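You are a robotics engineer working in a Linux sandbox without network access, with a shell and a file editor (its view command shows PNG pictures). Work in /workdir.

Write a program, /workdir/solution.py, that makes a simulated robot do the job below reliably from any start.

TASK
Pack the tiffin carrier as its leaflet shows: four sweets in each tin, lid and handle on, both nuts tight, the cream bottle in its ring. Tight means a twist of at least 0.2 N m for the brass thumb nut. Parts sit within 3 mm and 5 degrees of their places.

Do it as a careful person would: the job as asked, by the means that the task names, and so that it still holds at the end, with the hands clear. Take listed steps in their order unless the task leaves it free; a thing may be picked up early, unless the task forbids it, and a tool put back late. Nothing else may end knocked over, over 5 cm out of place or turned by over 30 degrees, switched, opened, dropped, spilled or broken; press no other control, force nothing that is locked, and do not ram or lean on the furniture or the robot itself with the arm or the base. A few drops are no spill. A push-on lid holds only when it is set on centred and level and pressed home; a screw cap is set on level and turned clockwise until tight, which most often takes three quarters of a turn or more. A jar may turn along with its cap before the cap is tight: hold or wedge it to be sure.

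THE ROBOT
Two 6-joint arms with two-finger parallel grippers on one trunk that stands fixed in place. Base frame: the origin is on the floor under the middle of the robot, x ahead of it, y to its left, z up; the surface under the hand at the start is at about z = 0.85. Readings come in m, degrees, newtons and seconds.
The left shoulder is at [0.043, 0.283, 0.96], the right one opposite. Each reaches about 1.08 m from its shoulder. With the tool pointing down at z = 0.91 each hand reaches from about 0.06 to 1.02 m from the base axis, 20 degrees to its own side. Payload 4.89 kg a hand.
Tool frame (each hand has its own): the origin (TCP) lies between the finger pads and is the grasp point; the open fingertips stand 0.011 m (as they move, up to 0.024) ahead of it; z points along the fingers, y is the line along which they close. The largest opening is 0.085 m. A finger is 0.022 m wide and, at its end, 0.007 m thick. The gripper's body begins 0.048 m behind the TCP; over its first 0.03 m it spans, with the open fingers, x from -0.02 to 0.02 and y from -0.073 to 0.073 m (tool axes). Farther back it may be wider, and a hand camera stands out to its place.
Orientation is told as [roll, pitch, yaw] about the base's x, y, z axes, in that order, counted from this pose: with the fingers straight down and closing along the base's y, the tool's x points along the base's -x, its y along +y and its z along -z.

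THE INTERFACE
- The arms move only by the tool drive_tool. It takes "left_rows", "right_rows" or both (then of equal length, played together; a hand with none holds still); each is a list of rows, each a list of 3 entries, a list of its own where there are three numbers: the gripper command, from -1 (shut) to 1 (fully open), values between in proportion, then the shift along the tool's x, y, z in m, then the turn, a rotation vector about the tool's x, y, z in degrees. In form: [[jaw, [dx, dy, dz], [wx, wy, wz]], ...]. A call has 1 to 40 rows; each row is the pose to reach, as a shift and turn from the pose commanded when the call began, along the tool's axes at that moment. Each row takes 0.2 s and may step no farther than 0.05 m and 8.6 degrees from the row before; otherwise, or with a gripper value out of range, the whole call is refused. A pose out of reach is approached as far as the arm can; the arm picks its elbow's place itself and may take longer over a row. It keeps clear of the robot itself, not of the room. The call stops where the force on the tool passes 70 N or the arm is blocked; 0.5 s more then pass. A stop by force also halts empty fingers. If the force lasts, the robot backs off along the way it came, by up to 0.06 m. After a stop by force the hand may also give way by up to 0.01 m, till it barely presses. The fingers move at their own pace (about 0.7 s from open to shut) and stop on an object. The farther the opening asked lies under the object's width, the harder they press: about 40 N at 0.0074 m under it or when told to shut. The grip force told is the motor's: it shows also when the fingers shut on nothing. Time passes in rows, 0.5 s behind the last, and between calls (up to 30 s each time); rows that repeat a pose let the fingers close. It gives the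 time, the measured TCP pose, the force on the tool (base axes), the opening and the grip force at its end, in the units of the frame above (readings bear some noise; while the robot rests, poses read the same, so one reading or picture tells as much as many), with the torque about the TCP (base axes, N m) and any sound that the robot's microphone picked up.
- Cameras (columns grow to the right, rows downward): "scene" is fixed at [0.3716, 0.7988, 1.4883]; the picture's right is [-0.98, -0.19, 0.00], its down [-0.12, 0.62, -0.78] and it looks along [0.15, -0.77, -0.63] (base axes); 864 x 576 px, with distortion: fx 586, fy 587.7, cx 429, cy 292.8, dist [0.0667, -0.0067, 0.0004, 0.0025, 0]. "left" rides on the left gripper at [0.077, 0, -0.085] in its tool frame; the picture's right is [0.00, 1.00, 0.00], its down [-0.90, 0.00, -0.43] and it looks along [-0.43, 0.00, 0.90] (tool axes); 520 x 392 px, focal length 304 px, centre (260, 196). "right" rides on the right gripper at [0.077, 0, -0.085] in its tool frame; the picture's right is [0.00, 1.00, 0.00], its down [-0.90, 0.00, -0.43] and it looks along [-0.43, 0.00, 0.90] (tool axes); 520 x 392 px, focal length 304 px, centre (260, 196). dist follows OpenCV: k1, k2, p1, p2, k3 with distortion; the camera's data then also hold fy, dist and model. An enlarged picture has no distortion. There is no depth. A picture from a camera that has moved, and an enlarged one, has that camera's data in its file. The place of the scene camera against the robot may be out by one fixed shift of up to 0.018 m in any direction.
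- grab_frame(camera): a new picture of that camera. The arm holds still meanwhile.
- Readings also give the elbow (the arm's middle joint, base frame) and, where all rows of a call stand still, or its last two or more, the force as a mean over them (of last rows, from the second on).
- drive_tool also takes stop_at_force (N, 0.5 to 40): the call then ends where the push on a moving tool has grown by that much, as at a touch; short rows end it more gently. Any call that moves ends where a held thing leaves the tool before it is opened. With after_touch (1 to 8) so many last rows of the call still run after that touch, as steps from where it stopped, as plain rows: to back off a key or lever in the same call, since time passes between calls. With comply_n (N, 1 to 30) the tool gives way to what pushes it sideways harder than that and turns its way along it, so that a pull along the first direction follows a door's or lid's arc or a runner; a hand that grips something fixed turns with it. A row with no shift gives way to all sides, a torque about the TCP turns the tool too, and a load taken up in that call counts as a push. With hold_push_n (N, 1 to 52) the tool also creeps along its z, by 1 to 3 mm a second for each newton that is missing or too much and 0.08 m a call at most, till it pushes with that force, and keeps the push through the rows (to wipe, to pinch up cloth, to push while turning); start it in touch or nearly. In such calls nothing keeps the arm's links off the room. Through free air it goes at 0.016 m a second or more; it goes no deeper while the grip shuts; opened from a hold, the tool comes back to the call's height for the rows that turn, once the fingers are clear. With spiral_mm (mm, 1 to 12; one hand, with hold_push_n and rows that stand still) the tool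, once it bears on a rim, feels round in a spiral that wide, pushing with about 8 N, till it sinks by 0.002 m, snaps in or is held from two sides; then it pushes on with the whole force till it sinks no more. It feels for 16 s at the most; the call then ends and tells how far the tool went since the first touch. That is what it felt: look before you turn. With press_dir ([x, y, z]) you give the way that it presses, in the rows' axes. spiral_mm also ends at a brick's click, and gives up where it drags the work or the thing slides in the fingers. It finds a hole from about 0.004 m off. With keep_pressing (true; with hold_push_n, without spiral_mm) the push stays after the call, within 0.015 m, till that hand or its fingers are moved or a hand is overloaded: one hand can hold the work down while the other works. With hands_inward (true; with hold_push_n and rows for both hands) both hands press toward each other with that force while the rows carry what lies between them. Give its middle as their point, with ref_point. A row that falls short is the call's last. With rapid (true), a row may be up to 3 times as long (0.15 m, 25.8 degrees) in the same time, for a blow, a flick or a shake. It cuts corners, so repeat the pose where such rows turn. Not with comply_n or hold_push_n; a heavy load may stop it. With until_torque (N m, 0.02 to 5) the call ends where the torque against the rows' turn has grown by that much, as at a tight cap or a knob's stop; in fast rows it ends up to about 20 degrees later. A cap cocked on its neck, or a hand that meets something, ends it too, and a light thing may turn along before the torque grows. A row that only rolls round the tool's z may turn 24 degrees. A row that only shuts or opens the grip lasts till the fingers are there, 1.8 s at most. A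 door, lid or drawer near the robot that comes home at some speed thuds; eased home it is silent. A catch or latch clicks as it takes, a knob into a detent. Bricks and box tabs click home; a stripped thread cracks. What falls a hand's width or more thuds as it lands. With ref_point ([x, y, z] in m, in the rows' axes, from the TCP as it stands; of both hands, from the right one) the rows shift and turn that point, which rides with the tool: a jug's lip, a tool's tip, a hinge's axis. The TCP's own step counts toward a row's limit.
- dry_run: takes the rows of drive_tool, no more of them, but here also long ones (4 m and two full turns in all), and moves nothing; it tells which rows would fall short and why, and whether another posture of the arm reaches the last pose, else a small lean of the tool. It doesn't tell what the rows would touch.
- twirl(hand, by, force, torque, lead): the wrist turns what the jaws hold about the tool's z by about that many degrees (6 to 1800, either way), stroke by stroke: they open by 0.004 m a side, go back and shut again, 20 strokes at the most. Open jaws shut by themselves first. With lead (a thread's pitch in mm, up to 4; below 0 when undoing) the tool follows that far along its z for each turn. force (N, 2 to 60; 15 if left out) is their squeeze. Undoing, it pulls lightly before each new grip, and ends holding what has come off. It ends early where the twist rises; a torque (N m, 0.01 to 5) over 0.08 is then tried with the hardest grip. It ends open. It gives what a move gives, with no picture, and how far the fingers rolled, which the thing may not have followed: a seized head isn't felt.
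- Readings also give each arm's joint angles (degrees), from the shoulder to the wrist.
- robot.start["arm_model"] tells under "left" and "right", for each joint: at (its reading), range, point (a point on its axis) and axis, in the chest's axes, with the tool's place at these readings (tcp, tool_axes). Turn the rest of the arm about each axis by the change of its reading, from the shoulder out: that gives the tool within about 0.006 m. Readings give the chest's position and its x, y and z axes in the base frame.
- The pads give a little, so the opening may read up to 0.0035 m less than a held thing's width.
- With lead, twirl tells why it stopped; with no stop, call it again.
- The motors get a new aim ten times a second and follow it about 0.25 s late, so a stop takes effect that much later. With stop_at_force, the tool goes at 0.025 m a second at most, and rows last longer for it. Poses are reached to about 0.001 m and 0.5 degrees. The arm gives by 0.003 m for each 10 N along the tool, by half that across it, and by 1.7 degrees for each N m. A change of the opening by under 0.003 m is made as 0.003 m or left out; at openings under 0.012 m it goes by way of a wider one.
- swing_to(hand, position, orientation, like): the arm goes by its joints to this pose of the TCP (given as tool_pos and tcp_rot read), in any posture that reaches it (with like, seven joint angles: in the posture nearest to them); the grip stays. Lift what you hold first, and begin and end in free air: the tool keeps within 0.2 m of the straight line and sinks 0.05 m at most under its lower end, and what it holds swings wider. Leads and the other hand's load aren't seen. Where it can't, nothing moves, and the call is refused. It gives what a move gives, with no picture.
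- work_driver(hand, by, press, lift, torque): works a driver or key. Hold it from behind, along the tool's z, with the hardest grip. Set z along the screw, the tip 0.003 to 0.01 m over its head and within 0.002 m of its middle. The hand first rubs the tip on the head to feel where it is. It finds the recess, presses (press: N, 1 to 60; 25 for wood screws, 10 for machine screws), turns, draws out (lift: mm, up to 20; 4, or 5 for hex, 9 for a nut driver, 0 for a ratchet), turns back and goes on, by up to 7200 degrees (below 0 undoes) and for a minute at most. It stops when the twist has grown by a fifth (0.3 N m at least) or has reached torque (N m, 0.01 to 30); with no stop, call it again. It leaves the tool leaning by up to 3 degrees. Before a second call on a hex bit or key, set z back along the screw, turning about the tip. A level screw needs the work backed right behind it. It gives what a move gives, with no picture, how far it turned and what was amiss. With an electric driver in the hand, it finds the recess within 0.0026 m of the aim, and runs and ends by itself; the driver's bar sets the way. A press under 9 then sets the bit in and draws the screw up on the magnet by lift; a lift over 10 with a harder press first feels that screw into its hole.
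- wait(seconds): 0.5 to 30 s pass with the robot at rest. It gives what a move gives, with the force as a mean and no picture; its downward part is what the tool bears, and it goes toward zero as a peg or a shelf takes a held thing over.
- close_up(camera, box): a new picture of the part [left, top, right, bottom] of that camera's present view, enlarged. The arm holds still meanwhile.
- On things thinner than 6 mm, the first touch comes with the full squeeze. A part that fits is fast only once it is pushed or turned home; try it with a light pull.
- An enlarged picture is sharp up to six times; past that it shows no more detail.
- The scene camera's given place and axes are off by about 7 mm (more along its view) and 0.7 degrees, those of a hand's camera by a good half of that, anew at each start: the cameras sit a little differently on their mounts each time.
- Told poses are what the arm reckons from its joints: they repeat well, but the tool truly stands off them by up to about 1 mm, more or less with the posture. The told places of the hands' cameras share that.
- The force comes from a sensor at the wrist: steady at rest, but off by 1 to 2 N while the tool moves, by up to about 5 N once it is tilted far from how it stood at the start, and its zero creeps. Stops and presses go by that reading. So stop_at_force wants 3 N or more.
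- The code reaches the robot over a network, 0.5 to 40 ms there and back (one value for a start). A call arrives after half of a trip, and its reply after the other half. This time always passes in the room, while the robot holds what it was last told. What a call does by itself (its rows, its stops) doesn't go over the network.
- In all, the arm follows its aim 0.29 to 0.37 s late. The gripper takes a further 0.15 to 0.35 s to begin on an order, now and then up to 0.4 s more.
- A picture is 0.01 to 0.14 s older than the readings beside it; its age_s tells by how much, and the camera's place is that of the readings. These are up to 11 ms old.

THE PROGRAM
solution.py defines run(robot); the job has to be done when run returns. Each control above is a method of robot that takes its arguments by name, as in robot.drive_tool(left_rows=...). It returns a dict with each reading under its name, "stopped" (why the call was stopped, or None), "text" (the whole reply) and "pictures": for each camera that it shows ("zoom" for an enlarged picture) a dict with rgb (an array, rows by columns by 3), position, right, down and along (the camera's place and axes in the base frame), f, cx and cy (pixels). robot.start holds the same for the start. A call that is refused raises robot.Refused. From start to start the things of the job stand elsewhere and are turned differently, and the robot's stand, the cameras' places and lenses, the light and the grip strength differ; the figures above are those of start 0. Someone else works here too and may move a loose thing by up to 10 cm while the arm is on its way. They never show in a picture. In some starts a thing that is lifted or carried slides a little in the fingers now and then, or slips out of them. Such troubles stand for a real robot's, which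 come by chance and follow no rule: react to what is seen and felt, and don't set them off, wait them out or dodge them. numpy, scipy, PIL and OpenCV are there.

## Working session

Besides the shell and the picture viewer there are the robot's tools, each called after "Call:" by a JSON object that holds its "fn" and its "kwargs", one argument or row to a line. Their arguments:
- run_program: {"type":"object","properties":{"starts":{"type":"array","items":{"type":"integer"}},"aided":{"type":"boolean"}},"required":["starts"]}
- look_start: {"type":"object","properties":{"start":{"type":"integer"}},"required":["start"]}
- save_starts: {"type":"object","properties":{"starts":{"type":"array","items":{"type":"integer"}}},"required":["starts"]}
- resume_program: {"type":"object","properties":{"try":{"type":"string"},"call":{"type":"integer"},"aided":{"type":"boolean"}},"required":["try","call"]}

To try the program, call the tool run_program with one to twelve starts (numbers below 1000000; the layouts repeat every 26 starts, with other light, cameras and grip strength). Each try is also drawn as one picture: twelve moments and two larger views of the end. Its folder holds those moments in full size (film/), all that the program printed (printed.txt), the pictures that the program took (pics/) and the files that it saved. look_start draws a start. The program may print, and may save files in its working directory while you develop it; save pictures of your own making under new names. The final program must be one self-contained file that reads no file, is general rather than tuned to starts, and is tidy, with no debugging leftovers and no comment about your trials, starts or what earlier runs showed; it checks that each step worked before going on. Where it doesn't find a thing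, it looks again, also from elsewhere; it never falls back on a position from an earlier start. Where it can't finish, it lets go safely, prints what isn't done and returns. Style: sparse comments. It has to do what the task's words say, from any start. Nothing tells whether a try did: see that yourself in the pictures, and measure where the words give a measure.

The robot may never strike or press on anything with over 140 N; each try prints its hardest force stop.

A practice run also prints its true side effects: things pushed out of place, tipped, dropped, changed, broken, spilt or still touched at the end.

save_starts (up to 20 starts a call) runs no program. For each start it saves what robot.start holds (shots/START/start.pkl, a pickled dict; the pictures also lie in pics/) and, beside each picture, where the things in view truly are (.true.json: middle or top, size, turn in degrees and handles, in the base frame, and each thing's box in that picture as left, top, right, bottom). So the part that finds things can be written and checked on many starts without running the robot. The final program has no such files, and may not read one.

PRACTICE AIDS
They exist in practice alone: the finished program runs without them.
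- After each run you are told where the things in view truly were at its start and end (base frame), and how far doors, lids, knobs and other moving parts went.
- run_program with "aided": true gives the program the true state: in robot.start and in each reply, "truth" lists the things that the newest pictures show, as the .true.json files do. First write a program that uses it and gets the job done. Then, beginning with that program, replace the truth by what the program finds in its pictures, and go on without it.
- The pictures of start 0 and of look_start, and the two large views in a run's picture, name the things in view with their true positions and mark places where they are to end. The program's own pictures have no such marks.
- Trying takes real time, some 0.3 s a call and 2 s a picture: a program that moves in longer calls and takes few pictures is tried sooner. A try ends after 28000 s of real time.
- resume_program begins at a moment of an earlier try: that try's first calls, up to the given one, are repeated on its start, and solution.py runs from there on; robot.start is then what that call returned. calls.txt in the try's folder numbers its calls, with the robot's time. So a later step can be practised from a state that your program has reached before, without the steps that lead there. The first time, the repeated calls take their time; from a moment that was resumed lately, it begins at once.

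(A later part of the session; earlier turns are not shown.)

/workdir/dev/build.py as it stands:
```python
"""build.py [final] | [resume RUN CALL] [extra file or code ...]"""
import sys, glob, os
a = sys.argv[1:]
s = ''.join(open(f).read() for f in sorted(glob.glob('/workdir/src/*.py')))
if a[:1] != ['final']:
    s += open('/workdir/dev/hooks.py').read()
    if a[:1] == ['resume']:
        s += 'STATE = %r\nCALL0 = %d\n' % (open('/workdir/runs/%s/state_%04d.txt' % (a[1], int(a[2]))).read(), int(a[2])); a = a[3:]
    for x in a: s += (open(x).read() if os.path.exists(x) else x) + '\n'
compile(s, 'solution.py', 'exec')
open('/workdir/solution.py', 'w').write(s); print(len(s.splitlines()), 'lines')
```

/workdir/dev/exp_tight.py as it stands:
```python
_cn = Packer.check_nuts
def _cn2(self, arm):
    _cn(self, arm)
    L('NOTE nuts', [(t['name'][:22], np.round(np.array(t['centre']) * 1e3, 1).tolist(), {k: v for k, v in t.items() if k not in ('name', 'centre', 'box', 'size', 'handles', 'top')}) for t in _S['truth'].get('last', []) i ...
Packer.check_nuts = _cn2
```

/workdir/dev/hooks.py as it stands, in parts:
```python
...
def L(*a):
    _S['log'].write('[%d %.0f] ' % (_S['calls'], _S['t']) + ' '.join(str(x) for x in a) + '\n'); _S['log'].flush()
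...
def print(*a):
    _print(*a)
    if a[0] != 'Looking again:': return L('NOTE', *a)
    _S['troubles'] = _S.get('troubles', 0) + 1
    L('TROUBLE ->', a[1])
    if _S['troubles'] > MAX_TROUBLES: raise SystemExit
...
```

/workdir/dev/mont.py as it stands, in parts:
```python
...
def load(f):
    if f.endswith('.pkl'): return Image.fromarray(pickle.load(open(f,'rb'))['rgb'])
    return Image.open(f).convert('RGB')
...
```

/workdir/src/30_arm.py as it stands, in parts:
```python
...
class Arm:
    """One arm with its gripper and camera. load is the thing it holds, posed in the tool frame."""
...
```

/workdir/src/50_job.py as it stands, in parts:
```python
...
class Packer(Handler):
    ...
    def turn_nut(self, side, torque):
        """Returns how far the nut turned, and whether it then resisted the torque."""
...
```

```bash
cd /workdir; f=$(ls shots/*/pics/*.true.json shots/*/*.true.json 2>/dev/null | head -40); python3 - $f <<'EOF'
import json,sys
names=set()
for f in sys.argv[1:]:
    d=json.load(open(f)); d=d if isinstance(d,list) else d['things']
    for t in d:
        if 'nut' in t['name'] and 'nut' not in names: print(t); names.add('nut')
        names.add(t['name'])
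print(sorted(names))
EOF
```

```text
{'name': 'coconut pudding', 'centre': [0.753, -0.393, 0.868], 'size': [0.033, 0.033, 0.02], 'yaw': 162.0, 'tilt': 0, 'foot_top_z': [0.858, 0.878]}
['coconut pudding', 'flower dumpling', 'golden yolk sweet', 'green tiffin tin', 'nut', 'pink tiffin tin', 'tiffin frame', 'yellow tiffin tin']
```

Call:
{"fn": "run_program", "kwargs": {
  "starts": [130,135,140,149],
  "aided": true
}}

```text
start 130: the program ran to its end; ended at 1259 s after 753 calls; force stops 0; side effects: none; picture: runs/033_start130/film.png
truly, at the start (base frame, m): tiffin frame middle [0.641, -0.02, 0.945], turned -90.0 degrees; green tiffin tin middle [0.745, 0.326, 0.882], turned -3.0 degrees; coconut pudding middle [0.753, -0.393, 0.868], turned 162.0 degrees; coconut pudding middle [0.627, -0.43, 0.864], turned 136.0 degrees; coconut pudding middle [0.558, -0.153, 0.868], turned 10.0 degrees; coconut pudding middle [0.433, -0.014, 0.865], turned -98.0 degrees; yellow tiffin tin middle [0.67, 0.155, 0.882], turned 0.0 degrees; golden yolk sweet middle [0.681, -0.363, 0.871], turned 90.0 degrees; golden yolk sweet middle [0.656, -0.291, 0.871], turned -108.0 degrees; golden yolk sweet middle [0.784, -0.245, 0.867], turned -84.0 degrees; golden yolk sweet middle [0.686, -0.214, 0.871], turned 31.0 degrees; pink tiffin tin middle [0.495, -0.359, 0.882], turned 90.0 degrees; flower dumpling middle [0.578, -0.233, 0.871], turned -159.0 degrees; flower dumpling middle [0.728, -0.278, 0.871], turned 89.0 degrees; flower dumpling middle [0.788, -0.104, 0.863], turned -104.0 degrees; flower dumpling middle [0.745, -0.165, 0.871], turned 141.0 degrees
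truly, at the end (base frame, m): tiffin frame middle [0.642, -0.017, 0.945], turned -97.0 degrees; green tiffin tin middle [0.665, -0.02, 0.888], turned -97.0 degrees; coconut pudding middle [0.753, -0.393, 0.868], turned 162.0 degrees; coconut pudding middle [0.627, -0.431, 0.864], turned 137.0 degrees; coconut pudding middle [0.558, -0.153, 0.868], turned 10.0 degrees; coconut pudding middle [0.431, -0.014, 0.865], turned -100.0 degrees; yellow tiffin tin middle [0.666, -0.02, 0.932], turned 83.0 degrees; golden yolk sweet middle [0.681, -0.363, 0.871], turned 90.0 degrees; golden yolk sweet middle [0.656, -0.291, 0.871], turned -108.0 degrees; golden yolk sweet middle [0.786, -0.245, 0.866], turned -82.0 degrees; golden yolk sweet middle [0.686, -0.214, 0.871], turned 31.0 degrees; pink tiffin tin middle [0.666, -0.02, 0.976], turned -97.0 degrees; flower dumpling middle [0.578, -0.233, 0.871], turned -159.0 degrees; flower dumpling middle [0.728, -0.278, 0.871], turned 89.0 degrees; flower dumpling middle [0.788, -0.104, 0.863], turned -104.0 degrees; blue tiffin lid middle [0.665, -0.02, 1.004], turned -96.0 degrees
Looking again: the left arm did not arrive (stopped in row 5 (left hand): the held thing left the tool; the commanded pose is now the measured one)
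The carrier is packed.

start 135: the program ran to its end; ended at 1148 s after 646 calls; force stops 0; side effects: none; picture: runs/033_start135/film.png
truly, at the start (base frame, m): tiffin frame middle [0.591, -0.07, 0.945], turned -90.0 degrees; green tiffin tin middle [0.614, 0.291, 0.882], turned -79.0 degrees; coconut pudding middle [0.702, -0.42, 0.868], turned 78.0 degrees; coconut pudding middle [0.553, -0.354, 0.868], turned 77.0 degrees; coconut pudding middle [0.484, -0.278, 0.868], turned -164.0 degrees; coconut pudding middle [0.515, -0.216, 0.868], turned 37.0 degrees; yellow tiffin tin middle [0.62, 0.105, 0.882], turned 0.0 degrees; golden yolk sweet middle [0.631, -0.413, 0.871], turned 90.0 degrees; golden yolk sweet middle [0.631, -0.347, 0.871], turned 107.0 degrees; golden yolk sweet middle [0.734, -0.133, 0.867], turned 65.0 degrees; golden yolk sweet middle [0.615, -0.194, 0.871], turned -75.0 degrees; pink tiffin tin middle [0.443, -0.454, 0.882], turned -87.0 degrees; flower dumpling middle [0.543, -0.466, 0.871], turned 162.0 degrees; flower dumpling middle [0.765, -0.355, 0.863], turned 105.0 degrees; flower dumpling middle [0.695, -0.281, 0.871], turned 124.0 degrees; flower dumpling middle [0.714, -0.216, 0.871], turned -4.0 degrees
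truly, at the end (base frame, m): tiffin frame middle [0.59, -0.066, 0.945], turned -94.0 degrees; green tiffin tin middle [0.614, -0.068, 0.888], turned -94.0 degrees; coconut pudding middle [0.702, -0.42, 0.868], turned 78.0 degrees; coconut pudding middle [0.553, -0.354, 0.868], turned 77.0 degrees; coconut pudding middle [0.484, -0.278, 0.868], turned -164.0 degrees; coconut pudding middle [0.515, -0.216, 0.868], turned 37.0 degrees; yellow tiffin tin middle [0.615, -0.067, 0.932], turned 85.0 degrees; golden yolk sweet middle [0.631, -0.413, 0.871], turned 90.0 degrees; golden yolk sweet middle [0.631, -0.347, 0.871], turned 107.0 degrees; golden yolk sweet middle [0.735, -0.133, 0.867], turned 65.0 degrees; golden yolk sweet middle [0.615, -0.194, 0.871], turned -75.0 degrees; pink tiffin tin middle [0.614, -0.067, 0.976], turned 85.0 degrees; flower dumpling middle [0.543, -0.466, 0.871], turned 162.0 degrees; flower dumpling middle [0.765, -0.355, 0.863], turned 105.0 degrees; flower dumpling middle [0.695, -0.281, 0.871], turned 124.0 degrees; flower dumpling middle [0.714, -0.216, 0.871], turned -4.0 degrees
The carrier is packed.

start 140: the program ran to its end; ended at 1672 s after 839 calls; force stops 0; side effects: none; picture: runs/033_start140/film.png
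truly, at the start (base frame, m): tiffin frame middle [0.591, -0.02, 0.945], turned -90.0 degrees; green tiffin tin middle [0.692, 0.336, 0.882], turned -106.0 degrees; coconut pudding middle [0.567, -0.363, 0.868], turned 90.0 degrees; coconut pudding middle [0.559, -0.308, 0.868], turned 40.0 degrees; coconut pudding middle [0.392, 0.004, 0.868], turned 125.0 degrees; coconut pudding middle [0.567, -0.165, 0.868], turned 141.0 degrees; yellow tiffin tin middle [0.62, 0.155, 0.882], turned 0.0 degrees; golden yolk sweet middle [0.603, -0.433, 0.867], turned 168.0 degrees; golden yolk sweet middle [0.631, -0.297, 0.871], turned 107.0 degrees; golden yolk sweet middle [0.642, -0.233, 0.871], turned 33.0 degrees; golden yolk sweet middle [0.651, -0.15, 0.871], turned 108.0 degrees; pink tiffin tin middle [0.416, -0.339, 0.882], turned -73.0 degrees; flower dumpling middle [0.676, -0.378, 0.871], turned 54.0 degrees; flower dumpling middle [0.695, -0.297, 0.871], turned 107.0 degrees; flower dumpling middle [0.74, -0.183, 0.865], turned -63.0 degrees; flower dumpling middle [0.739, -0.126, 0.863], turned -88.0 degrees
truly, at the end (base frame, m): tiffin frame middle [0.593, -0.016, 0.945], turned -99.0 degrees; green tiffin tin middle [0.616, -0.02, 0.888], turned 81.0 degrees; coconut pudding middle [0.567, -0.363, 0.868], turned 90.0 degrees; coconut pudding middle [0.559, -0.308, 0.868], turned 40.0 degrees; coconut pudding middle [0.392, 0.004, 0.868], turned 125.0 degrees; coconut pudding middle [0.567, -0.165, 0.868], turned 141.0 degrees; yellow tiffin tin middle [0.616, -0.02, 0.932], turned -99.0 degrees; golden yolk sweet middle [0.603, -0.435, 0.866], turned 166.0 degrees; golden yolk sweet middle [0.631, -0.297, 0.871], turned 107.0 degrees; golden yolk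 sweet middle [0.642, -0.233, 0.871], turned 33.0 degrees; golden yolk sweet middle [0.651, -0.15, 0.871], turned 108.0 degrees; pink tiffin tin middle [0.617, -0.02, 0.976], turned 81.0 degrees; flower dumpling middle [0.676, -0.378, 0.871], turned 54.0 degrees; flower dumpling middle [0.695, -0.297, 0.871], turned 107.0 degrees; flower dumpling middle [0.74, -0.183, 0.865], turned -63.0 degrees; flower dumpling middle [0.739, -0.126, 0.863], turned -88.0 degrees
Looking again: the nuts are not tight
The carrier is packed.

start 149: the program ran to its end; ended at 2354 s after 1138 calls; force stops 0; side effects: none; picture: runs/033_start149/film.png
truly, at the start (base frame, m): tiffin frame middle [0.591, 0.03, 0.945], turned -90.0 degrees; green tiffin tin middle [0.658, 0.423, 0.882], turned -125.0 degrees; coconut pudding middle [0.432, -0.122, 0.868], turned 64.0 degrees; coconut pudding middle [0.367, -0.064, 0.865], turned 91.0 degrees; coconut pudding middle [0.714, -0.349, 0.868], turned -97.0 degrees; coconut pudding middle [0.498, -0.12, 0.868], turned 172.0 degrees; yellow tiffin tin middle [0.62, 0.205, 0.882], turned 0.0 degrees; golden yolk sweet middle [0.573, -0.26, 0.871], turned -44.0 degrees; golden yolk sweet middle [0.631, -0.247, 0.871], turned 107.0 degrees; golden yolk sweet middle [0.631, -0.181, 0.871], turned 124.0 degrees; golden yolk sweet middle [0.644, -0.108, 0.871], turned -163.0 degrees; pink tiffin tin middle [0.468, -0.362, 0.882], turned -89.0 degrees; flower dumpling middle [0.58, -0.326, 0.871], turned -146.0 degrees; flower dumpling middle [0.748, -0.257, 0.863], turned 152.0 degrees; flower dumpling middle [0.737, -0.152, 0.863], turned -13.0 degrees; flower dumpling middle [0.714, -0.04, 0.871], turned 153.0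 degrees
truly, at the end (base frame, m): tiffin frame middle [0.596, 0.044, 0.945], turned -109.0 degrees; green tiffin tin middle [0.619, 0.036, 0.888], turned 71.0 degrees; coconut pudding middle [0.432, -0.122, 0.868], turned 64.0 degrees; coconut pudding middle [0.367, -0.064, 0.865], turned 91.0 degrees; coconut pudding middle [0.714, -0.349, 0.868], turned -97.0 degrees; coconut pudding middle [0.498, -0.12, 0.868], turned 172.0 degrees; yellow tiffin tin middle [0.618, 0.037, 0.932], turned -110.0 degrees; golden yolk sweet middle [0.573, -0.26, 0.871], turned -44.0 degrees; golden yolk sweet middle [0.631, -0.247, 0.871], turned 107.0 degrees; golden yolk sweet middle [0.631, -0.181, 0.871], turned 124.0 degrees; golden yolk sweet middle [0.644, -0.108, 0.871], turned -163.0 degrees; pink tiffin tin middle [0.619, 0.037, 0.976], turned 71.0 degrees; flower dumpling middle [0.58, -0.326, 0.871], turned -146.0 degrees; flower dumpling middle [0.748, -0.257, 0.863], turned 152.0 degrees; flower dumpling middle [0.737, -0.152, 0.863], turned -13.0 degrees; flower dumpling middle [0.714, -0.04, 0.871], turned 153.0 degrees
Looking again: the nuts are not tight
Looking again: the nuts are not tight
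The carrier is packed.
```

```bash
cd /workdir; for s in 130 149; do echo == $s; grep -E "NOTE|twirl|TROUBLE|touch .* (left|right)" runs/033_start$s/log.txt | awk '/STEP thumb|NOTE offset/{p=1} p' | grep -v "touch .* False" | sed -E "s/'yaw': //g; s/'tilt': /t/g; s/, 'foot_top_z': \[[^]]*\]//g; s/brass thumb nut/N/g; s/tiffin frame/F/g; s/cpu.*//" | cut -c1-230; done
```

```text
== 130
[458 463] NOTE offset [ 1.5 -0.4  0. ]
[460 466] touch left True left [-0.1 -0.4 13. ] F [ 0.9 -0.6  1.8] T [ 0.11  0.1  -0.01] 
[461 471] feel_for_hole NOTE z 1051.5 
[462 536] twirl 1700 0.1 rolled 1020.0 strokes 7 None []
[463 588] twirl 680.0 0.1 rolled 680.0 strokes 5 None []
[473 600] NOTE nuts [('F', [642.0, -21.0, 945.0], {-91.0, t0})]
[504 650] touch right True left [0.2 0.2 2.5] F [ 1.4 -1.2  0.1] T [ 0.15  0.17 -0.08] 
[533 687] touch right True left [-0.1 -0.4  7.2] F [ 0.4 -0.1  0.6] T [-0.02 -0.05 -0.01] 
[534 754] twirl 1700 0.1 rolled 1090.0 strokes 7 None []
[535 805] twirl 610.0 0.1 rolled 610.0 strokes 5 None []
[543 814] NOTE nuts [('F', [641.0, -21.0, 945.0], {-91.0, t0})]
[552 874] twirl 900 0.1 rolled 474.0 strokes 5 the twist at the wrist rose to the torque asked for []
[562 889] NOTE nuts [('F', [641.0, -21.0, 945.0], {-91.0, t0})]
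[570 946] twirl 900 0.1 rolled 429.0 strokes 5 the twist at the wrist rose to the torque asked for []
[582 961] NOTE nuts [('F', [641.0, -20.0, 945.0], {-91.0, t0})]
[591 990] twirl 900 0.28 rolled 0.0 strokes 2 the twist at the wrist rose to the torque asked for []
[601 1004] NOTE nuts [('F', [642.0, -20.0, 945.0], {-92.0, t0})]
[610 1037] twirl 900 0.28 rolled 41.0 strokes 2 the twist at the wrist rose to the torque asked for []
[622 1052] NOTE nuts [('F', [641.0, -20.0, 945.0], {-92.0, t0})]
[631 1081] twirl 900 0.28 rolled 8.0 strokes 2 the twist at the wrist rose to the torque asked for []
[641 1096] NOTE nuts [('F', [642.0, -19.0, 945.0], {-94.0, t0})]
[672 1135] touch left True left [0.3 0.1 5.8] F [0.8 0.  1.9] T [0.03 0.1  0.01] 
[703 1183] NOTE torque 1 [0.17, 0.18, 0.23, 0.24, 0.25, 0.29, 0.22, 0.27, 0.29, 0.3, 0.32, 0.33] sq 35.5
[716 1200] NOTE nuts [('F', [641.0, -18.0, 945.0], {-95.0, t0})]
[741 1239] NOTE torque -1 [0.17, 0.17, 0.12, 0.14, 0.14, 0.11, 0.1, 0.13, 0.12, 0.11, 0.17, 0.22, 0.29, 0.3, 0.29] sq 32.9
[752 1255] NOTE nuts [('F', [642.0, -17.0, 945.0], {-97.0, t0})]
[753 1259] NOTE The carrier is packed.
== 149
[339 367] NOTE offset [-1.5 -0.1  0. ]
[341 371] touch left True left [-0.2  0.   6.4] F [0.2 0.  0.8] T [-0.01  0.02  0.  ] 
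[342 435] twirl 1700 0.1 rolled 1020.0 strokes 7 None []
[343 486] twirl 680.0 0.1 rolled 680.0 strokes 5 None []
[351 497] NOTE nuts [('F', [591.0, 30.0, 945.0], {-90.0, t0})]
[384 547] touch left True left [0.2 0.3 1.7] F [0.1 0.  0.1] T [-0.01  0.   -0.02] 
[418 582] touch left True left [0.1 0.2 5.7] F [-0.3  0.2  0.8] T [-0.06 -0.02 -0.01] 
[419 647] twirl 1700 0.1 rolled 1030.0 strokes 7 None []
[420 698] twirl 670.0 0.1 rolled 670.0 strokes 5 None []
[428 709] NOTE nuts [('F', [592.0, 30.0, 945.0], {-89.0, t0})]
[438 769] twirl 900 0.1 rolled 436.0 strokes 5 the twist at the wrist rose to the torque asked for []
[448 785] NOTE nuts [('F', [592.0, 30.0, 945.0], {-90.0, t0})]
[457 842] twirl 900 0.1 rolled 403.0 strokes 5 the twist at the wrist rose to the torque asked for []
[468 857] NOTE nuts [('F', [592.0, 30.0, 945.0], {-90.0, t0})]
[477 886] twirl 900 0.28 rolled 42.0 strokes 2 the twist at the wrist rose to the torque asked for []
[487 901] NOTE nuts [('F', [592.0, 31.0, 945.0], {-90.0, t0})]
[495 972] twirl 900 0.28 rolled 436.0 strokes 7 the twist at the wrist rose to the torque asked for []
[506 989] NOTE nuts [('F', [592.0, 31.0, 945.0], {-91.0, t0})]
[515 1020] twirl 900 0.28 rolled 41.0 strokes 2 the twist at the wrist rose to the torque asked for []
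[525 1035] NOTE nuts [('F', [592.0, 31.0, 945.0], {-91.0, t0})]
[534 1088] twirl 900 0.28 rolled 173.0 strokes 5 the twist at the wrist rose to the torque asked for []
[545 1103] NOTE nuts [('F', [592.0, 32.0, 945.0], {-92.0, t0})]
[555 1134] twirl 900 0.28 rolled 42.0 strokes 2 the twist at the wrist rose to the torque asked for []
[565 1148] NOTE nuts [('F', [592.0, 33.0, 945.0], {-93.0, t0})]
[574 1225] twirl 900 0.28 rolled 360.0 strokes 8 the twist at the wrist rose to the torque asked for []
[585 1240] NOTE nuts [('F', [592.0, 34.0, 945.0], {-95.0, t0})]
[585 1240] TROUBLE -> the nuts are not tight
[681 1297] NOTE nuts [('F', [592.0, 34.0, 945.0], {-95.0, t0})]
[690 1325] twirl 900 0.1 rolled 0.0 strokes 2 the twist at the wrist rose to the torque asked for []
[701 1339] NOTE nuts [('F', [592.0, 34.0, 945.0], {-95.0, t0})]
[711 1368] twirl 900 0.1 rolled 0.0 strokes 2 the twist at the wrist rose to the torque asked for []
[721 1382] NOTE nuts [('F', [592.0, 34.0, 945.0], {-95.0, t0})]
[731 1467] twirl 900 0.28 rolled 337.0 strokes 9 the twist at the wrist rose to the torque asked for []
[742 1482] NOTE nuts [('F', [592.0, 36.0, 945.0], {-97.0, t0})]
[752 1528] twirl 900 0.28 rolled 220.0 strokes 4 the twist at the wrist rose to the torque asked for []
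[762 1544] NOTE nuts [('F', [592.0, 37.0, 945.0], {-98.0, t0})]
[771 1630] twirl 900 0.28 rolled 359.0 strokes 9 the twist at the wrist rose to the torque asked for []
[782 1645] NOTE nuts [('F', [592.0, 38.0, 945.0], {-101.0, t0})]
[791 1723] twirl 900 0.28 rolled 372.0 strokes 8 the twist at the wrist rose to the torque asked for []
[801 1739] NOTE nuts [('F', [593.0, 39.0, 945.0], {-102.0, t0})]
[810 1813] twirl 900 0.28 rolled 373.0 strokes 7 the twist at the wrist rose to the torque asked for []
[821 1828] NOTE nuts [('F', [593.0, 40.0, 945.0], {-104.0, t0})]
[831 1888] twirl 900 0.28 rolled 188.0 strokes 6 the twist at the wrist rose to the torque asked for []
[841 1902] NOTE nuts [('F', [595.0, 40.0, 945.0], {-106.0, t0})]
[841 1902] TROUBLE -> the nuts are not tight
[939 1953] NOTE nuts [('F', [595.0, 40.0, 945.0], {-106.0, t0})]
[949 1985] twirl 900 0.1 rolled 0.0 strokes 2 the twist at the wrist rose to the torque asked for []
[960 1998] NOTE nuts [('F', [595.0, 40.0, 945.0], {-106.0, t0})]
[970 2027] twirl 900 0.1 rolled 1.0 strokes 2 the twist at the wrist rose to the torque asked for []
[980 2042] NOTE nuts [('F', [595.0, 41.0, 945.0], {-106.0, t0})]
[990 2135] twirl 900 0.28 rolled 360.0 strokes 10 the twist at the wrist rose to the torque asked for []
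[1001 2150] NOTE nuts [('F', [595.0, 42.0, 945.0], {-108.0, t0})]
[1010 2179] twirl 900 0.28 rolled 9.0 strokes 2 the twist at the wrist rose to the torque asked for []
[1020 2194] NOTE nuts [('F', [596.0, 43.0, 945.0], {-109.0, t0})]
[1053 2228] touch left True left [ 0.2 -0.3  5.8] F [0.7 0.1 0.5] T [-0.01  0.09 -0.02] 
[1088 2278] NOTE torque 1 [0.04, 0.07, 0.06, 0.12, 0.09, 0.07, 0.15, 0.2, 0.17, 0.21, 0.21, 0.23, 0.21, 0.2, 0.16] sq 21.6
[1099 2296] NOTE nuts [('F', [596.0, 44.0, 945.0], {-109.0, t0})]
[1125 2334] NOTE torque -1 [0.07, 0.09, 0.09, 0.08, 0.06, 0.06, 0.09, 0.15, 0.08, 0.15, 0.2, 0.22, 0.22, 0.23, 0.23] sq 20.9
[1137 2350] NOTE nuts [('F', [596.0, 44.0, 945.0], {-109.0, t0})]
[1138 2354] NOTE The carrier is packed.
```

```bash
cd /workdir; cat > dev/exp_curve.py <<'EOF'
_tw = Arm.twirl
def _tw2(self, angle, torque): return _tw(self, angle if torque <= 0.1 else 200, torque)
Arm.twirl = _tw2
def _tn(self):
    order = sorted(self.carrier.nuts, key=lambda side: -self.carrier.nuts[side].pose.p[2])
    for torque, side in zip([0.1, 0.1, 0.15, 0.15, 0.2, 0.2, 0.24, 0.24, 0.24, 0.24, 0.28, 0.28, 0.35, 0.35], itertools.cycle(order)):
        L('NOTE side', side); self.turn_nut(side, torque)
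    self.carrier.tight = True
Packer.tighten_nuts = _tn
EOF
python3 dev/build.py dev/exp_curve.py dev/exp_tight.py 'MAX_TROUBLES=6'; for s in 135 140; do grep -E "twirl|NOTE torque|offset|feel_for" runs/033_start$s/log.txt | cut -c1-120 | sed 's/the twist at the wrist rose to the torque asked for/MET/'; done
```

```text
2010 lines
[374 408] NOTE offset [ 1.5 -0.1  0. ]
[377 415] feel_for_hole NOTE z 1052.6 cpu 0.0
[378 480] twirl 1700 0.1 rolled 1030.0 strokes 7 None []
[379 532] twirl 670.0 0.1 rolled 670.0 strokes 5 None []
[426 647] twirl 1700 0.1 rolled 1050.0 strokes 7 None []
[427 698] twirl 650.0 0.1 rolled 650.0 strokes 5 None []
[445 769] twirl 900 0.1 rolled 455.0 strokes 5 MET []
[465 845] twirl 900 0.1 rolled 387.0 strokes 5 MET []
[487 889] twirl 900 0.28 rolled 0.0 strokes 2 MET []
[507 937] twirl 900 0.28 rolled 79.0 strokes 3 MET []
[529 984] twirl 900 0.28 rolled 0.0 strokes 2 MET []
[606 1085] NOTE torque 1 [0.17, 0.16, 0.06, 0.07, 0.09, 0.08, 0.08, 0.1, 0.17, 0.26, 0.33] sq 38.0
[634 1128] NOTE torque -1 [0.23, 0.25, 0.29, 0.36] sq 41.7
[332 366] NOTE offset [1.5 0.1 0. ]
[335 373] feel_for_hole NOTE z 1050.6 cpu 0.0
[336 440] twirl 1700 0.1 rolled 1040.0 strokes 7 None []
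[337 492] twirl 660.0 0.1 rolled 660.0 strokes 5 None []
[380 605] twirl 1700 0.1 rolled 1020.0 strokes 7 None []
[381 657] twirl 680.0 0.1 rolled 680.0 strokes 5 None []
[400 724] twirl 900 0.1 rolled 454.0 strokes 5 MET []
[420 798] twirl 900 0.1 rolled 338.0 strokes 5 MET []
[439 841] twirl 900 0.28 rolled 1.0 strokes 2 MET []
[459 932] twirl 900 0.28 rolled 382.0 strokes 8 MET []
[479 1005] twirl 900 0.28 rolled 309.0 strokes 5 MET []
[499 1068] twirl 900 0.28 rolled 202.0 strokes 4 MET []
[519 1140] twirl 900 0.28 rolled 316.0 strokes 5 MET []
[538 1243] twirl 900 0.28 rolled 313.0 strokes 9 MET []
[657 1344] twirl 900 0.1 rolled 0.0 strokes 2 MET []
[677 1388] twirl 900 0.1 rolled 0.0 strokes 2 MET []
[695 1456] twirl 900 0.28 rolled 203.0 strokes 5 MET []
[714 1499] twirl 900 0.28 rolled 8.0 strokes 2 MET []
[790 1596] NOTE torque 1 [0.12, 0.12, 0.13, 0.14, 0.12, 0.09, 0.07, 0.11, 0.09, 0.07, 0.09, 0.03, 0.12, 0.09, 0.09] sq 1
[827 1651] NOTE torque -1 [0.11, 0.13, 0.12, 0.15, 0.21, 0.18, 0.14, 0.19, 0.28, 0.23, 0.29, 0.32, 0.27, 0.25, 0.23] sq 
```

Call:
{"fn": "run_program", "kwargs": {
  "starts": [149,130,140,135],
  "aided": true
}}

```text
start 149: the program ran to its end; ended at 2101 s after 1286 calls; force stops 0; side effects: none; picture: runs/034_start149/film.png
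truly, at the start (base frame, m): tiffin frame middle [0.591, 0.03, 0.945], turned -90.0 degrees; green tiffin tin middle [0.658, 0.423, 0.882], turned -125.0 degrees; coconut pudding middle [0.432, -0.122, 0.868], turned 64.0 degrees; coconut pudding middle [0.367, -0.064, 0.865], turned 91.0 degrees; coconut pudding middle [0.714, -0.349, 0.868], turned -97.0 degrees; coconut pudding middle [0.498, -0.12, 0.868], turned 172.0 degrees; yellow tiffin tin middle [0.62, 0.205, 0.882], turned 0.0 degrees; golden yolk sweet middle [0.573, -0.26, 0.871], turned -44.0 degrees; golden yolk sweet middle [0.631, -0.247, 0.871], turned 107.0 degrees; golden yolk sweet middle [0.631, -0.181, 0.871], turned 124.0 degrees; golden yolk sweet middle [0.644, -0.108, 0.871], turned -163.0 degrees; pink tiffin tin middle [0.468, -0.362, 0.882], turned -89.0 degrees; flower dumpling middle [0.58, -0.326, 0.871], turned -146.0 degrees; flower dumpling middle [0.748, -0.257, 0.863], turned 152.0 degrees; flower dumpling middle [0.737, -0.152, 0.863], turned -13.0 degrees; flower dumpling middle [0.714, -0.04, 0.871], turned 153.0 degrees
truly, at the end (base frame, m): tiffin frame middle [0.592, 0.033, 0.945], turned -94.0 degrees; green tiffin tin middle [0.616, 0.031, 0.888], turned 86.0 degrees; yellow tiffin tin middle [0.615, 0.032, 0.932], turned -94.0 degrees; golden yolk sweet middle [0.588, 0.009, 0.929], turned -90.0 degrees; pink tiffin tin middle [0.616, 0.032, 0.976], turned 86.0 degrees; little cream bottle middle [0.524, 0.038, 0.901], turned -113.0 degrees; empty cookie can middle [0.67, 0.59, 0.9], turned 90.0 degrees; cookie can lid middle [0.665, 0.485, 0.852], turned 90.0 degrees; cookie can lid middle [0.67, 0.7, 0.952], turned 90.0 degrees; wafer rolls bag middle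 [0.719, -0.439, 0.863]; full cookie can middle [0.67, 0.7, 0.9], turned 90.0 degrees
Looking again: the right arm did not arrive (stopped in row 5 (right hand): the held thing left the tool; the commanded pose is now the measured one)
The carrier is packed.

start 130: the program ran to its end; ended at 2082 s after 1277 calls; force stops 0; side effects: none; picture: runs/034_start130/film.png
truly, at the start (base frame, m): tiffin frame middle [0.641, -0.02, 0.945], turned -90.0 degrees; green tiffin tin middle [0.745, 0.326, 0.882], turned -3.0 degrees; coconut pudding middle [0.753, -0.393, 0.868], turned 162.0 degrees; coconut pudding middle [0.627, -0.43, 0.864], turned 136.0 degrees; coconut pudding middle [0.558, -0.153, 0.868], turned 10.0 degrees; coconut pudding middle [0.433, -0.014, 0.865], turned -98.0 degrees; yellow tiffin tin middle [0.67, 0.155, 0.882], turned 0.0 degrees; golden yolk sweet middle [0.681, -0.363, 0.871], turned 90.0 degrees; golden yolk sweet middle [0.656, -0.291, 0.871], turned -108.0 degrees; golden yolk sweet middle [0.784, -0.245, 0.867], turned -84.0 degrees; golden yolk sweet middle [0.686, -0.214, 0.871], turned 31.0 degrees; pink tiffin tin middle [0.495, -0.359, 0.882], turned 90.0 degrees; flower dumpling middle [0.578, -0.233, 0.871], turned -159.0 degrees; flower dumpling middle [0.728, -0.278, 0.871], turned 89.0 degrees; flower dumpling middle [0.788, -0.104, 0.863], turned -104.0 degrees; flower dumpling middle [0.745, -0.165, 0.871], turned 141.0 degrees
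truly, at the end (base frame, m): tiffin frame middle [0.641, -0.015, 0.945], turned -98.0 degrees; green tiffin tin middle [0.664, -0.018, 0.888], turned -98.0 degrees; yellow tiffin tin middle [0.665, -0.018, 0.932], turned 82.0 degrees; pink tiffin tin middle [0.665, -0.019, 0.976], turned -98.0 degrees; blue tiffin lid middle [0.665, -0.019, 1.004], turned -98.0 degrees; tiffin handle middle [0.665, -0.019, 1.033], turned -99.0 degrees; little cream bottle middle [0.573, -0.005, 0.901], turned -126.0 degrees; brass thumb nut middle [0.675, 0.056, 1.03], turned 14.0 degrees; cookie can lid middle [0.72, 0.65, 0.952], turned 90.0 degrees; empty cookie can middle [0.72, 0.54, 0.9], turned 90.0 degrees; cookie can lid middle [0.715, 0.435, 0.852], turned 90.0 degrees; cashew cookie middle [0.72, 0.65, 0.893], turned 90.0 degrees
Looking again: the golden yolk sweet is no longer there
The carrier is packed.

start 140: the program ran to its end; ended at 2150 s after 1347 calls; force stops 0; side effects: none; picture: runs/034_start140/film.png
truly, at the start (base frame, m): tiffin frame middle [0.591, -0.02, 0.945], turned -90.0 degrees; green tiffin tin middle [0.692, 0.336, 0.882], turned -106.0 degrees; coconut pudding middle [0.567, -0.363, 0.868], turned 90.0 degrees; coconut pudding middle [0.559, -0.308, 0.868], turned 40.0 degrees; coconut pudding middle [0.392, 0.004, 0.868], turned 125.0 degrees; coconut pudding middle [0.567, -0.165, 0.868], turned 141.0 degrees; yellow tiffin tin middle [0.62, 0.155, 0.882], turned 0.0 degrees; golden yolk sweet middle [0.603, -0.433, 0.867], turned 168.0 degrees; golden yolk sweet middle [0.631, -0.297, 0.871], turned 107.0 degrees; golden yolk sweet middle [0.642, -0.233, 0.871], turned 33.0 degrees; golden yolk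 sweet middle [0.651, -0.15, 0.871], turned 108.0 degrees; pink tiffin tin middle [0.416, -0.339, 0.882], turned -73.0 degrees; flower dumpling middle [0.676, -0.378, 0.871], turned 54.0 degrees; flower dumpling middle [0.695, -0.297, 0.871], turned 107.0 degrees; flower dumpling middle [0.74, -0.183, 0.865], turned -63.0 degrees; flower dumpling middle [0.739, -0.126, 0.863], turned -88.0 degrees
truly, at the end (base frame, m): tiffin frame middle [0.592, -0.02, 0.945], turned -92.0 degrees; green tiffin tin middle [0.616, -0.021, 0.888], turned 88.0 degrees; yellow tiffin tin middle [0.615, -0.021, 0.932], turned -92.0 degrees; pink tiffin tin middle [0.615, -0.02, 0.976], turned 88.0 degrees; blue tiffin lid middle [0.616, -0.021, 1.004], turned -92.0 degrees; tiffin handle middle [0.616, -0.02, 1.033], turned -92.0 degrees; little cream bottle middle [0.524, -0.017, 0.901], turned -42.0 degrees; brass thumb nut middle [0.618, 0.054, 1.03], turned -91.0 degrees; brass thumb nut middle [0.613, -0.096, 1.03], turned 124.0 degrees; cookie can lid middle [0.67, 0.65, 0.952], turned 90.0 degrees; empty cookie can middle [0.67, 0.54, 0.9], turned 90.0 degrees; cookie can lid middle [0.665, 0.435, 0.852], turned 90.0 degrees; cashew cookie middle [0.67, 0.65, 0.893], turned 90.0 degrees; full cookie can middle [0.67, 0.65, 0.9], turned 90.0 degrees; cashew cookie middle [0.67, 0.65, 0.884], turned 90.0 degrees; cashew cookie middle [0.67, 0.65, 0.875], turned 90.0 degrees
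Looking again: the golden yolk sweet is no longer there
Looking again: the left arm did not arrive (stopped in row 13 (left hand): the held thing left the tool; the commanded pose is now the measured one)
The carrier is packed.

start 135: the program ran to its end; ended at 2017 s after 1319 calls; force stops 0; side effects: none; picture: runs/034_start135/film.png
truly, at the start (base frame, m): tiffin frame middle [0.591, -0.07, 0.945], turned -90.0 degrees; green tiffin tin middle [0.614, 0.291, 0.882], turned -79.0 degrees; coconut pudding middle [0.702, -0.42, 0.868], turned 78.0 degrees; coconut pudding middle [0.553, -0.354, 0.868], turned 77.0 degrees; coconut pudding middle [0.484, -0.278, 0.868], turned -164.0 degrees; coconut pudding middle [0.515, -0.216, 0.868], turned 37.0 degrees; yellow tiffin tin middle [0.62, 0.105, 0.882], turned 0.0 degrees; golden yolk sweet middle [0.631, -0.413, 0.871], turned 90.0 degrees; golden yolk sweet middle [0.631, -0.347, 0.871], turned 107.0 degrees; golden yolk sweet middle [0.734, -0.133, 0.867], turned 65.0 degrees; golden yolk sweet middle [0.615, -0.194, 0.871], turned -75.0 degrees; pink tiffin tin middle [0.443, -0.454, 0.882], turned -87.0 degrees; flower dumpling middle [0.543, -0.466, 0.871], turned 162.0 degrees; flower dumpling middle [0.765, -0.355, 0.863], turned 105.0 degrees; flower dumpling middle [0.695, -0.281, 0.871], turned 124.0 degrees; flower dumpling middle [0.714, -0.216, 0.871], turned -4.0 degrees
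truly, at the end (base frame, m): tiffin frame middle [0.591, -0.067, 0.945], turned -97.0 degrees; green tiffin tin middle [0.615, -0.071, 0.888], turned -98.0 degrees; yellow tiffin tin middle [0.615, -0.07, 0.932], turned 83.0 degrees; pink tiffin tin middle [0.614, -0.07, 0.976], turned 82.0 degrees; blue tiffin lid middle [0.615, -0.071, 1.004], turned -97.0 degrees; little cream bottle middle [0.522, -0.058, 0.901], turned -3.0 degrees; brass thumb nut middle [0.624, 0.004, 1.03], turned 138.0 degrees; brass thumb nut middle [0.605, -0.144, 1.03], turned -108.0 degrees; cookie can lid middle [0.67, 0.6, 0.952], turned 90.0 degrees; empty cookie can middle [0.67, 0.49, 0.9], turned 90.0 degrees; cashew cookie middle [0.67, 0.6, 0.893], turned 90.0 degrees; full cookie can middle [0.67, 0.6, 0.9], turned 90.0 degrees; cashew cookie middle [0.67, 0.6, 0.884], turned 90.0 degrees; cashew cookie middle [0.67, 0.6, 0.875], turned 90.0 degrees; cookie can lid middle [0.665, 0.385, 0.852], turned 90.0 degrees; cashew cookie middle [0.67, 0.6, 0.866], turned 90.0 degrees
Looking again: the right arm did not arrive (stopped in row 1 (right hand): the held thing left the tool; the commanded pose is now the measured one)
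Looking again: the golden yolk sweet is no longer there
The carrier is packed.
```

```bash
cd /workdir; for s in 149 130 140 135; do echo == $s; python3 - runs/034_start$s/log.txt <<'EOF'
import sys,re,ast
side=None; out=[]
for l in open(sys.argv[1],errors='replace'):
    if 'NOTE side' in l: side=int(l.split()[-1]); tw=[]
    elif ' twirl ' in l and side: 
        w=l.split(); tw.append('%s r%s%s'%(w[4],w[6].split('.')[0],'M' if 'asked' in l else '?'))
    elif 'NOTE nuts' in l:
        d=ast.literal_eval(l.split('NOTE nuts ')[1]); F=[t[2]['yaw'] for t in d if 'frame' in t[0]]
        N=sorted([(t[1][1],t[2]['yaw'],t[1][2]) for t in d if 'nut' in t[0]],reverse=True)
        print(side, ' '.join(tw) if side else '', 'F',F, ' | '.join('y%.0f yaw %.0f z%.0f'%(n[0],n[1]-(F[0] if F else 0),n[2]) for n in N))
EOF
done
```

```text
== 149
None  F [-90.0] 
None  F [-90.0] 
None  F [-90.0] 
1 0.1 r437M F [-90.0] 
-1 0.1 r398M F [-90.0] 
1 0.15 r1M F [-90.0] 
-1 0.15 r9M F [-90.0] 
1 0.2 r42M F [-90.0] 
-1 0.2 r20M F [-90.0] 
1 0.24 r35M F [-91.0] 
-1 0.24 r200? F [-91.0] 
1 0.24 r174M F [-92.0] 
-1 0.24 r9M F [-92.0] 
1 0.28 r200? F [-92.0] 
-1 0.28 r200? F [-93.0] 
1 0.35 r200? F [-94.0] 
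-1 0.35 r200? F [-94.0] 
== 130
None  F [-91.0] 
None  F [-91.0] 
-1 0.1 r454M F [-91.0] 
1 0.1 r409M F [-91.0] 
-1 0.15 r0M F [-91.0] 
1 0.15 r0M F [-91.0] 
-1 0.2 r20M F [-92.0] 
1 0.2 r1M F [-92.0] 
-1 0.24 r0M F [-92.0] 
1 0.24 r19M F [-92.0] 
-1 0.24 r20M F [-94.0] 
1 0.24 r0M F [-94.0] 
-1 0.28 r31M F [-94.0] 
1 0.28 r1M F [-96.0] 
-1 0.35 r41M F [-97.0] 
1 0.35 r8M F [-98.0] 
== 140
None  F [-90.0] 
None  F [-90.0] 
1 0.1 r434M F [-91.0] 
-1 0.1 r397M F [-91.0] 
1 0.15 r34M F [-91.0] 
-1 0.15 r16M F [-91.0] 
1 0.2 r34M F [-91.0] 
-1 0.2 r38M F [-91.0] 
1 0.24 r34M F [-91.0] 
-1 0.24 r43M F [-91.0] 
1 0.24 r34M F [-91.0] 
-1 0.24 r41M F [-91.0] 
1 0.28 r200? F [-91.0] 
-1 0.28 r200? F [-92.0] 
1 0.35 r200? F [-92.0] 
-1 0.35 r160? F [-92.0] 
== 135
None  F [-90.0] 
None  F [-90.0] 
-1 0.1 r454M F [-90.0] 
1 0.1 r387M F [-90.0] 
-1 0.15 r0M F [-90.0] 
1 0.15 r16M F [-90.0] 
-1 0.2 r0M F [-91.0] 
1 0.2 r0M F [-91.0] 
-1 0.24 r0M F [-92.0] 
1 0.24 r20M F [-91.0] 
-1 0.24 r0M F [-93.0] 
1 0.24 r0M F [-93.0] 
-1 0.28 r0M F [-94.0] 
1 0.28 r0M F [-95.0] 
-1 0.35 r0M F [-96.0] 
1 0.35 r8M F [-97.0] 
```

View /workdir/runs/034_start149/film.png

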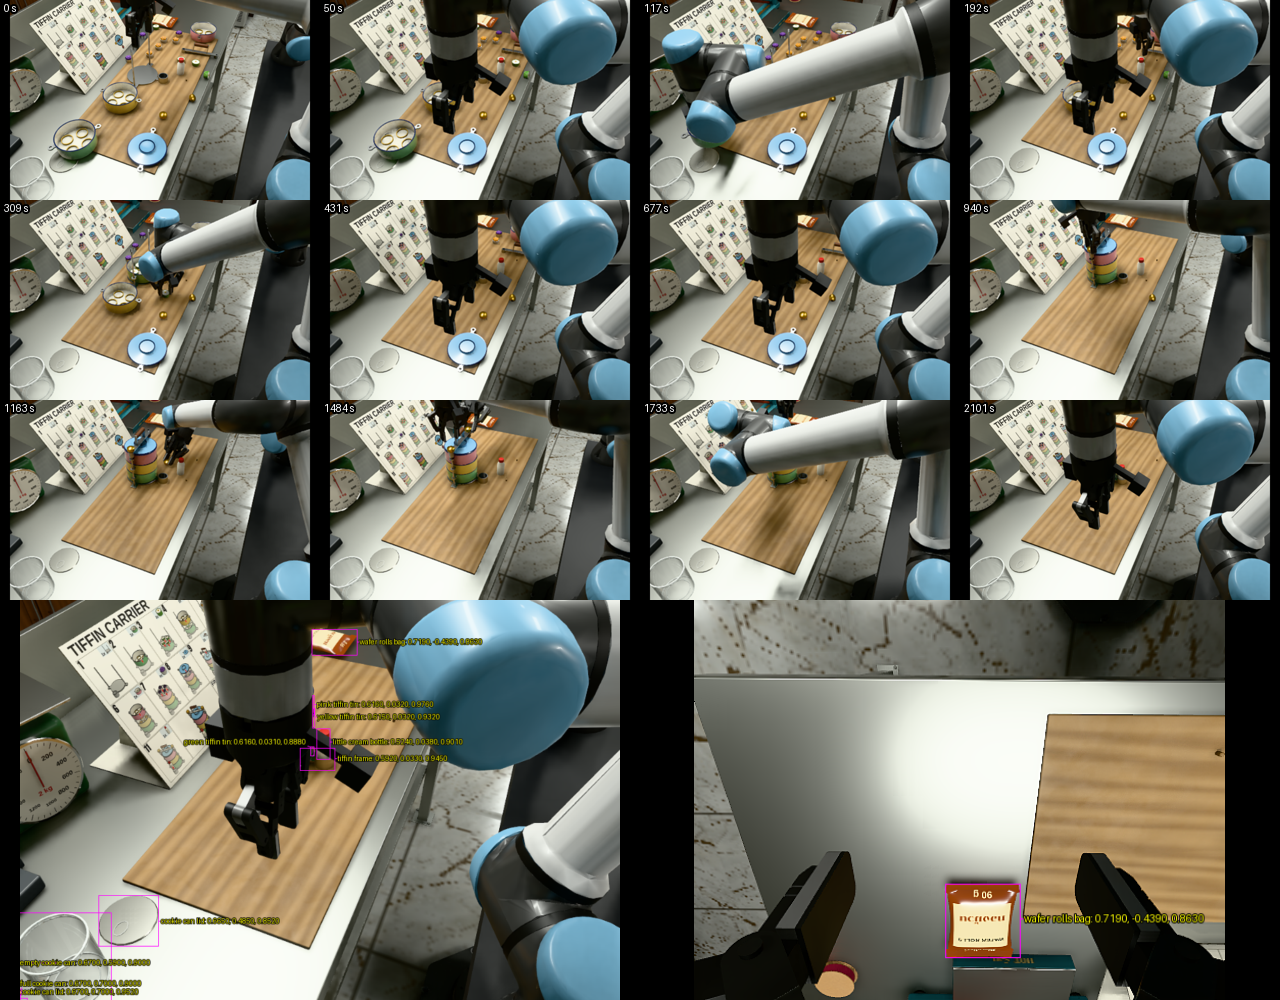

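```bash
cd /workdir; grep -E "NOTE nuts|guess check_nuts" runs/034_start149/log.txt | tail -4 | cut -c1-260; ls runs/034_start149/pics | wc -l; ls runs/034_start149/pics | tail -4; grep -h "guess.*thumb.*err" runs/034_start149/log.txt | head -5 | cut -c1-200; ls dev/exp_nut.py; sed -n 1,40p dev/exp_nut.py
```

```text
[1228 2007] NOTE nuts [('tiffin frame', [592.0, 33.0, 945.0], {'yaw': -94.0, 'tilt': 0, 'foot_top_z': [0.858, 1.033]})]
[1248 2057]  guess check_nuts thumb nut (620.3 106.5 1029.5 t0.1 y86.3) moved [ 0.8 -0.  -0.9] score 0.55 
[1248 2057]  guess check_nuts thumb nut (609.8 -43.4 1029.5 t0.4 y86.3) moved [-0.1 -0.3 -0.9] score 0.50 
[1248 2057] NOTE nuts [('tiffin frame', [592.0, 33.0, 945.0], {'yaw': -94.0, 'tilt': 0, 'foot_top_z': [0.858, 1.033]})]
1108
997_zoom.json
997_zoom.png
999_zoom.json
999_zoom.png
dev/exp_nut.py
Carrier.free_slots = property(lambda s: [])
Carrier.outline = lambda s: s.top.kind.shape
def NUTTEST(p, arm, side):
    c = p.carrier
    def z(): return ((arm.pose @ arm.load.pose).p[2] - NUT.height / 2 - BOARD) * 1e3
    L('NOTE nut bottom at %.1f' % z(), 'F', arm.force)
    arm.look_at(c.pose(vec(side * ROD, 0, 0.175)), 0.04)
    for k in range(4):
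        r = arm.read(arm.robot.twirl(hand=arm.side, by=720 if k == 0 else 1440, force=15, torque=0.28, lead=1.0))
        arm.aim = arm.pose
        L('NOTE after twirl z %.1f yaw %.0f w %.1f' % (z(), yaw_and_lean(arm.pose.R)[0], arm.width * 1e3), [x for x in r if x not in ('text', 'pictures') and not x.startswith(('left_', 'right_'))])
        v = arm.look_at(c.pose(vec(side * ROD, 0, 0.175)), 0.04, past_load=False); _save([v], [], 'nut')
        if 'twist' in r['text'] or 'tight' in r['text'] or r['stopped']: break
    arm.opening = 0.04; arm.grip(0.04)
    thing = Thing(THUMB_NUT, c.pose.inverse() @ arm.pose @ arm.load.pose); arm.load = None
    arm.move(arm.aim.raised(0.05))
    c.nuts[side] = thing
    views = p.sight_carrier(arm); c.measure(views, (4, 4, 1, .3, .3, 8), 0.3)
    f = best_guess(THUMB_NUT, [(c.pose @ thing.pose, 1, (2, 2, 4, 2, 2, .1))], views, np.outer(np.arange(-8, 9, 2) * MM, UP))
    L('NOTE nut seen', _f(c.pose.inverse() @ f.pose), f.score, 'carrier', _f(c.pose))
MAX_TROUBLES = 1; MAX_STEPS = 11
```

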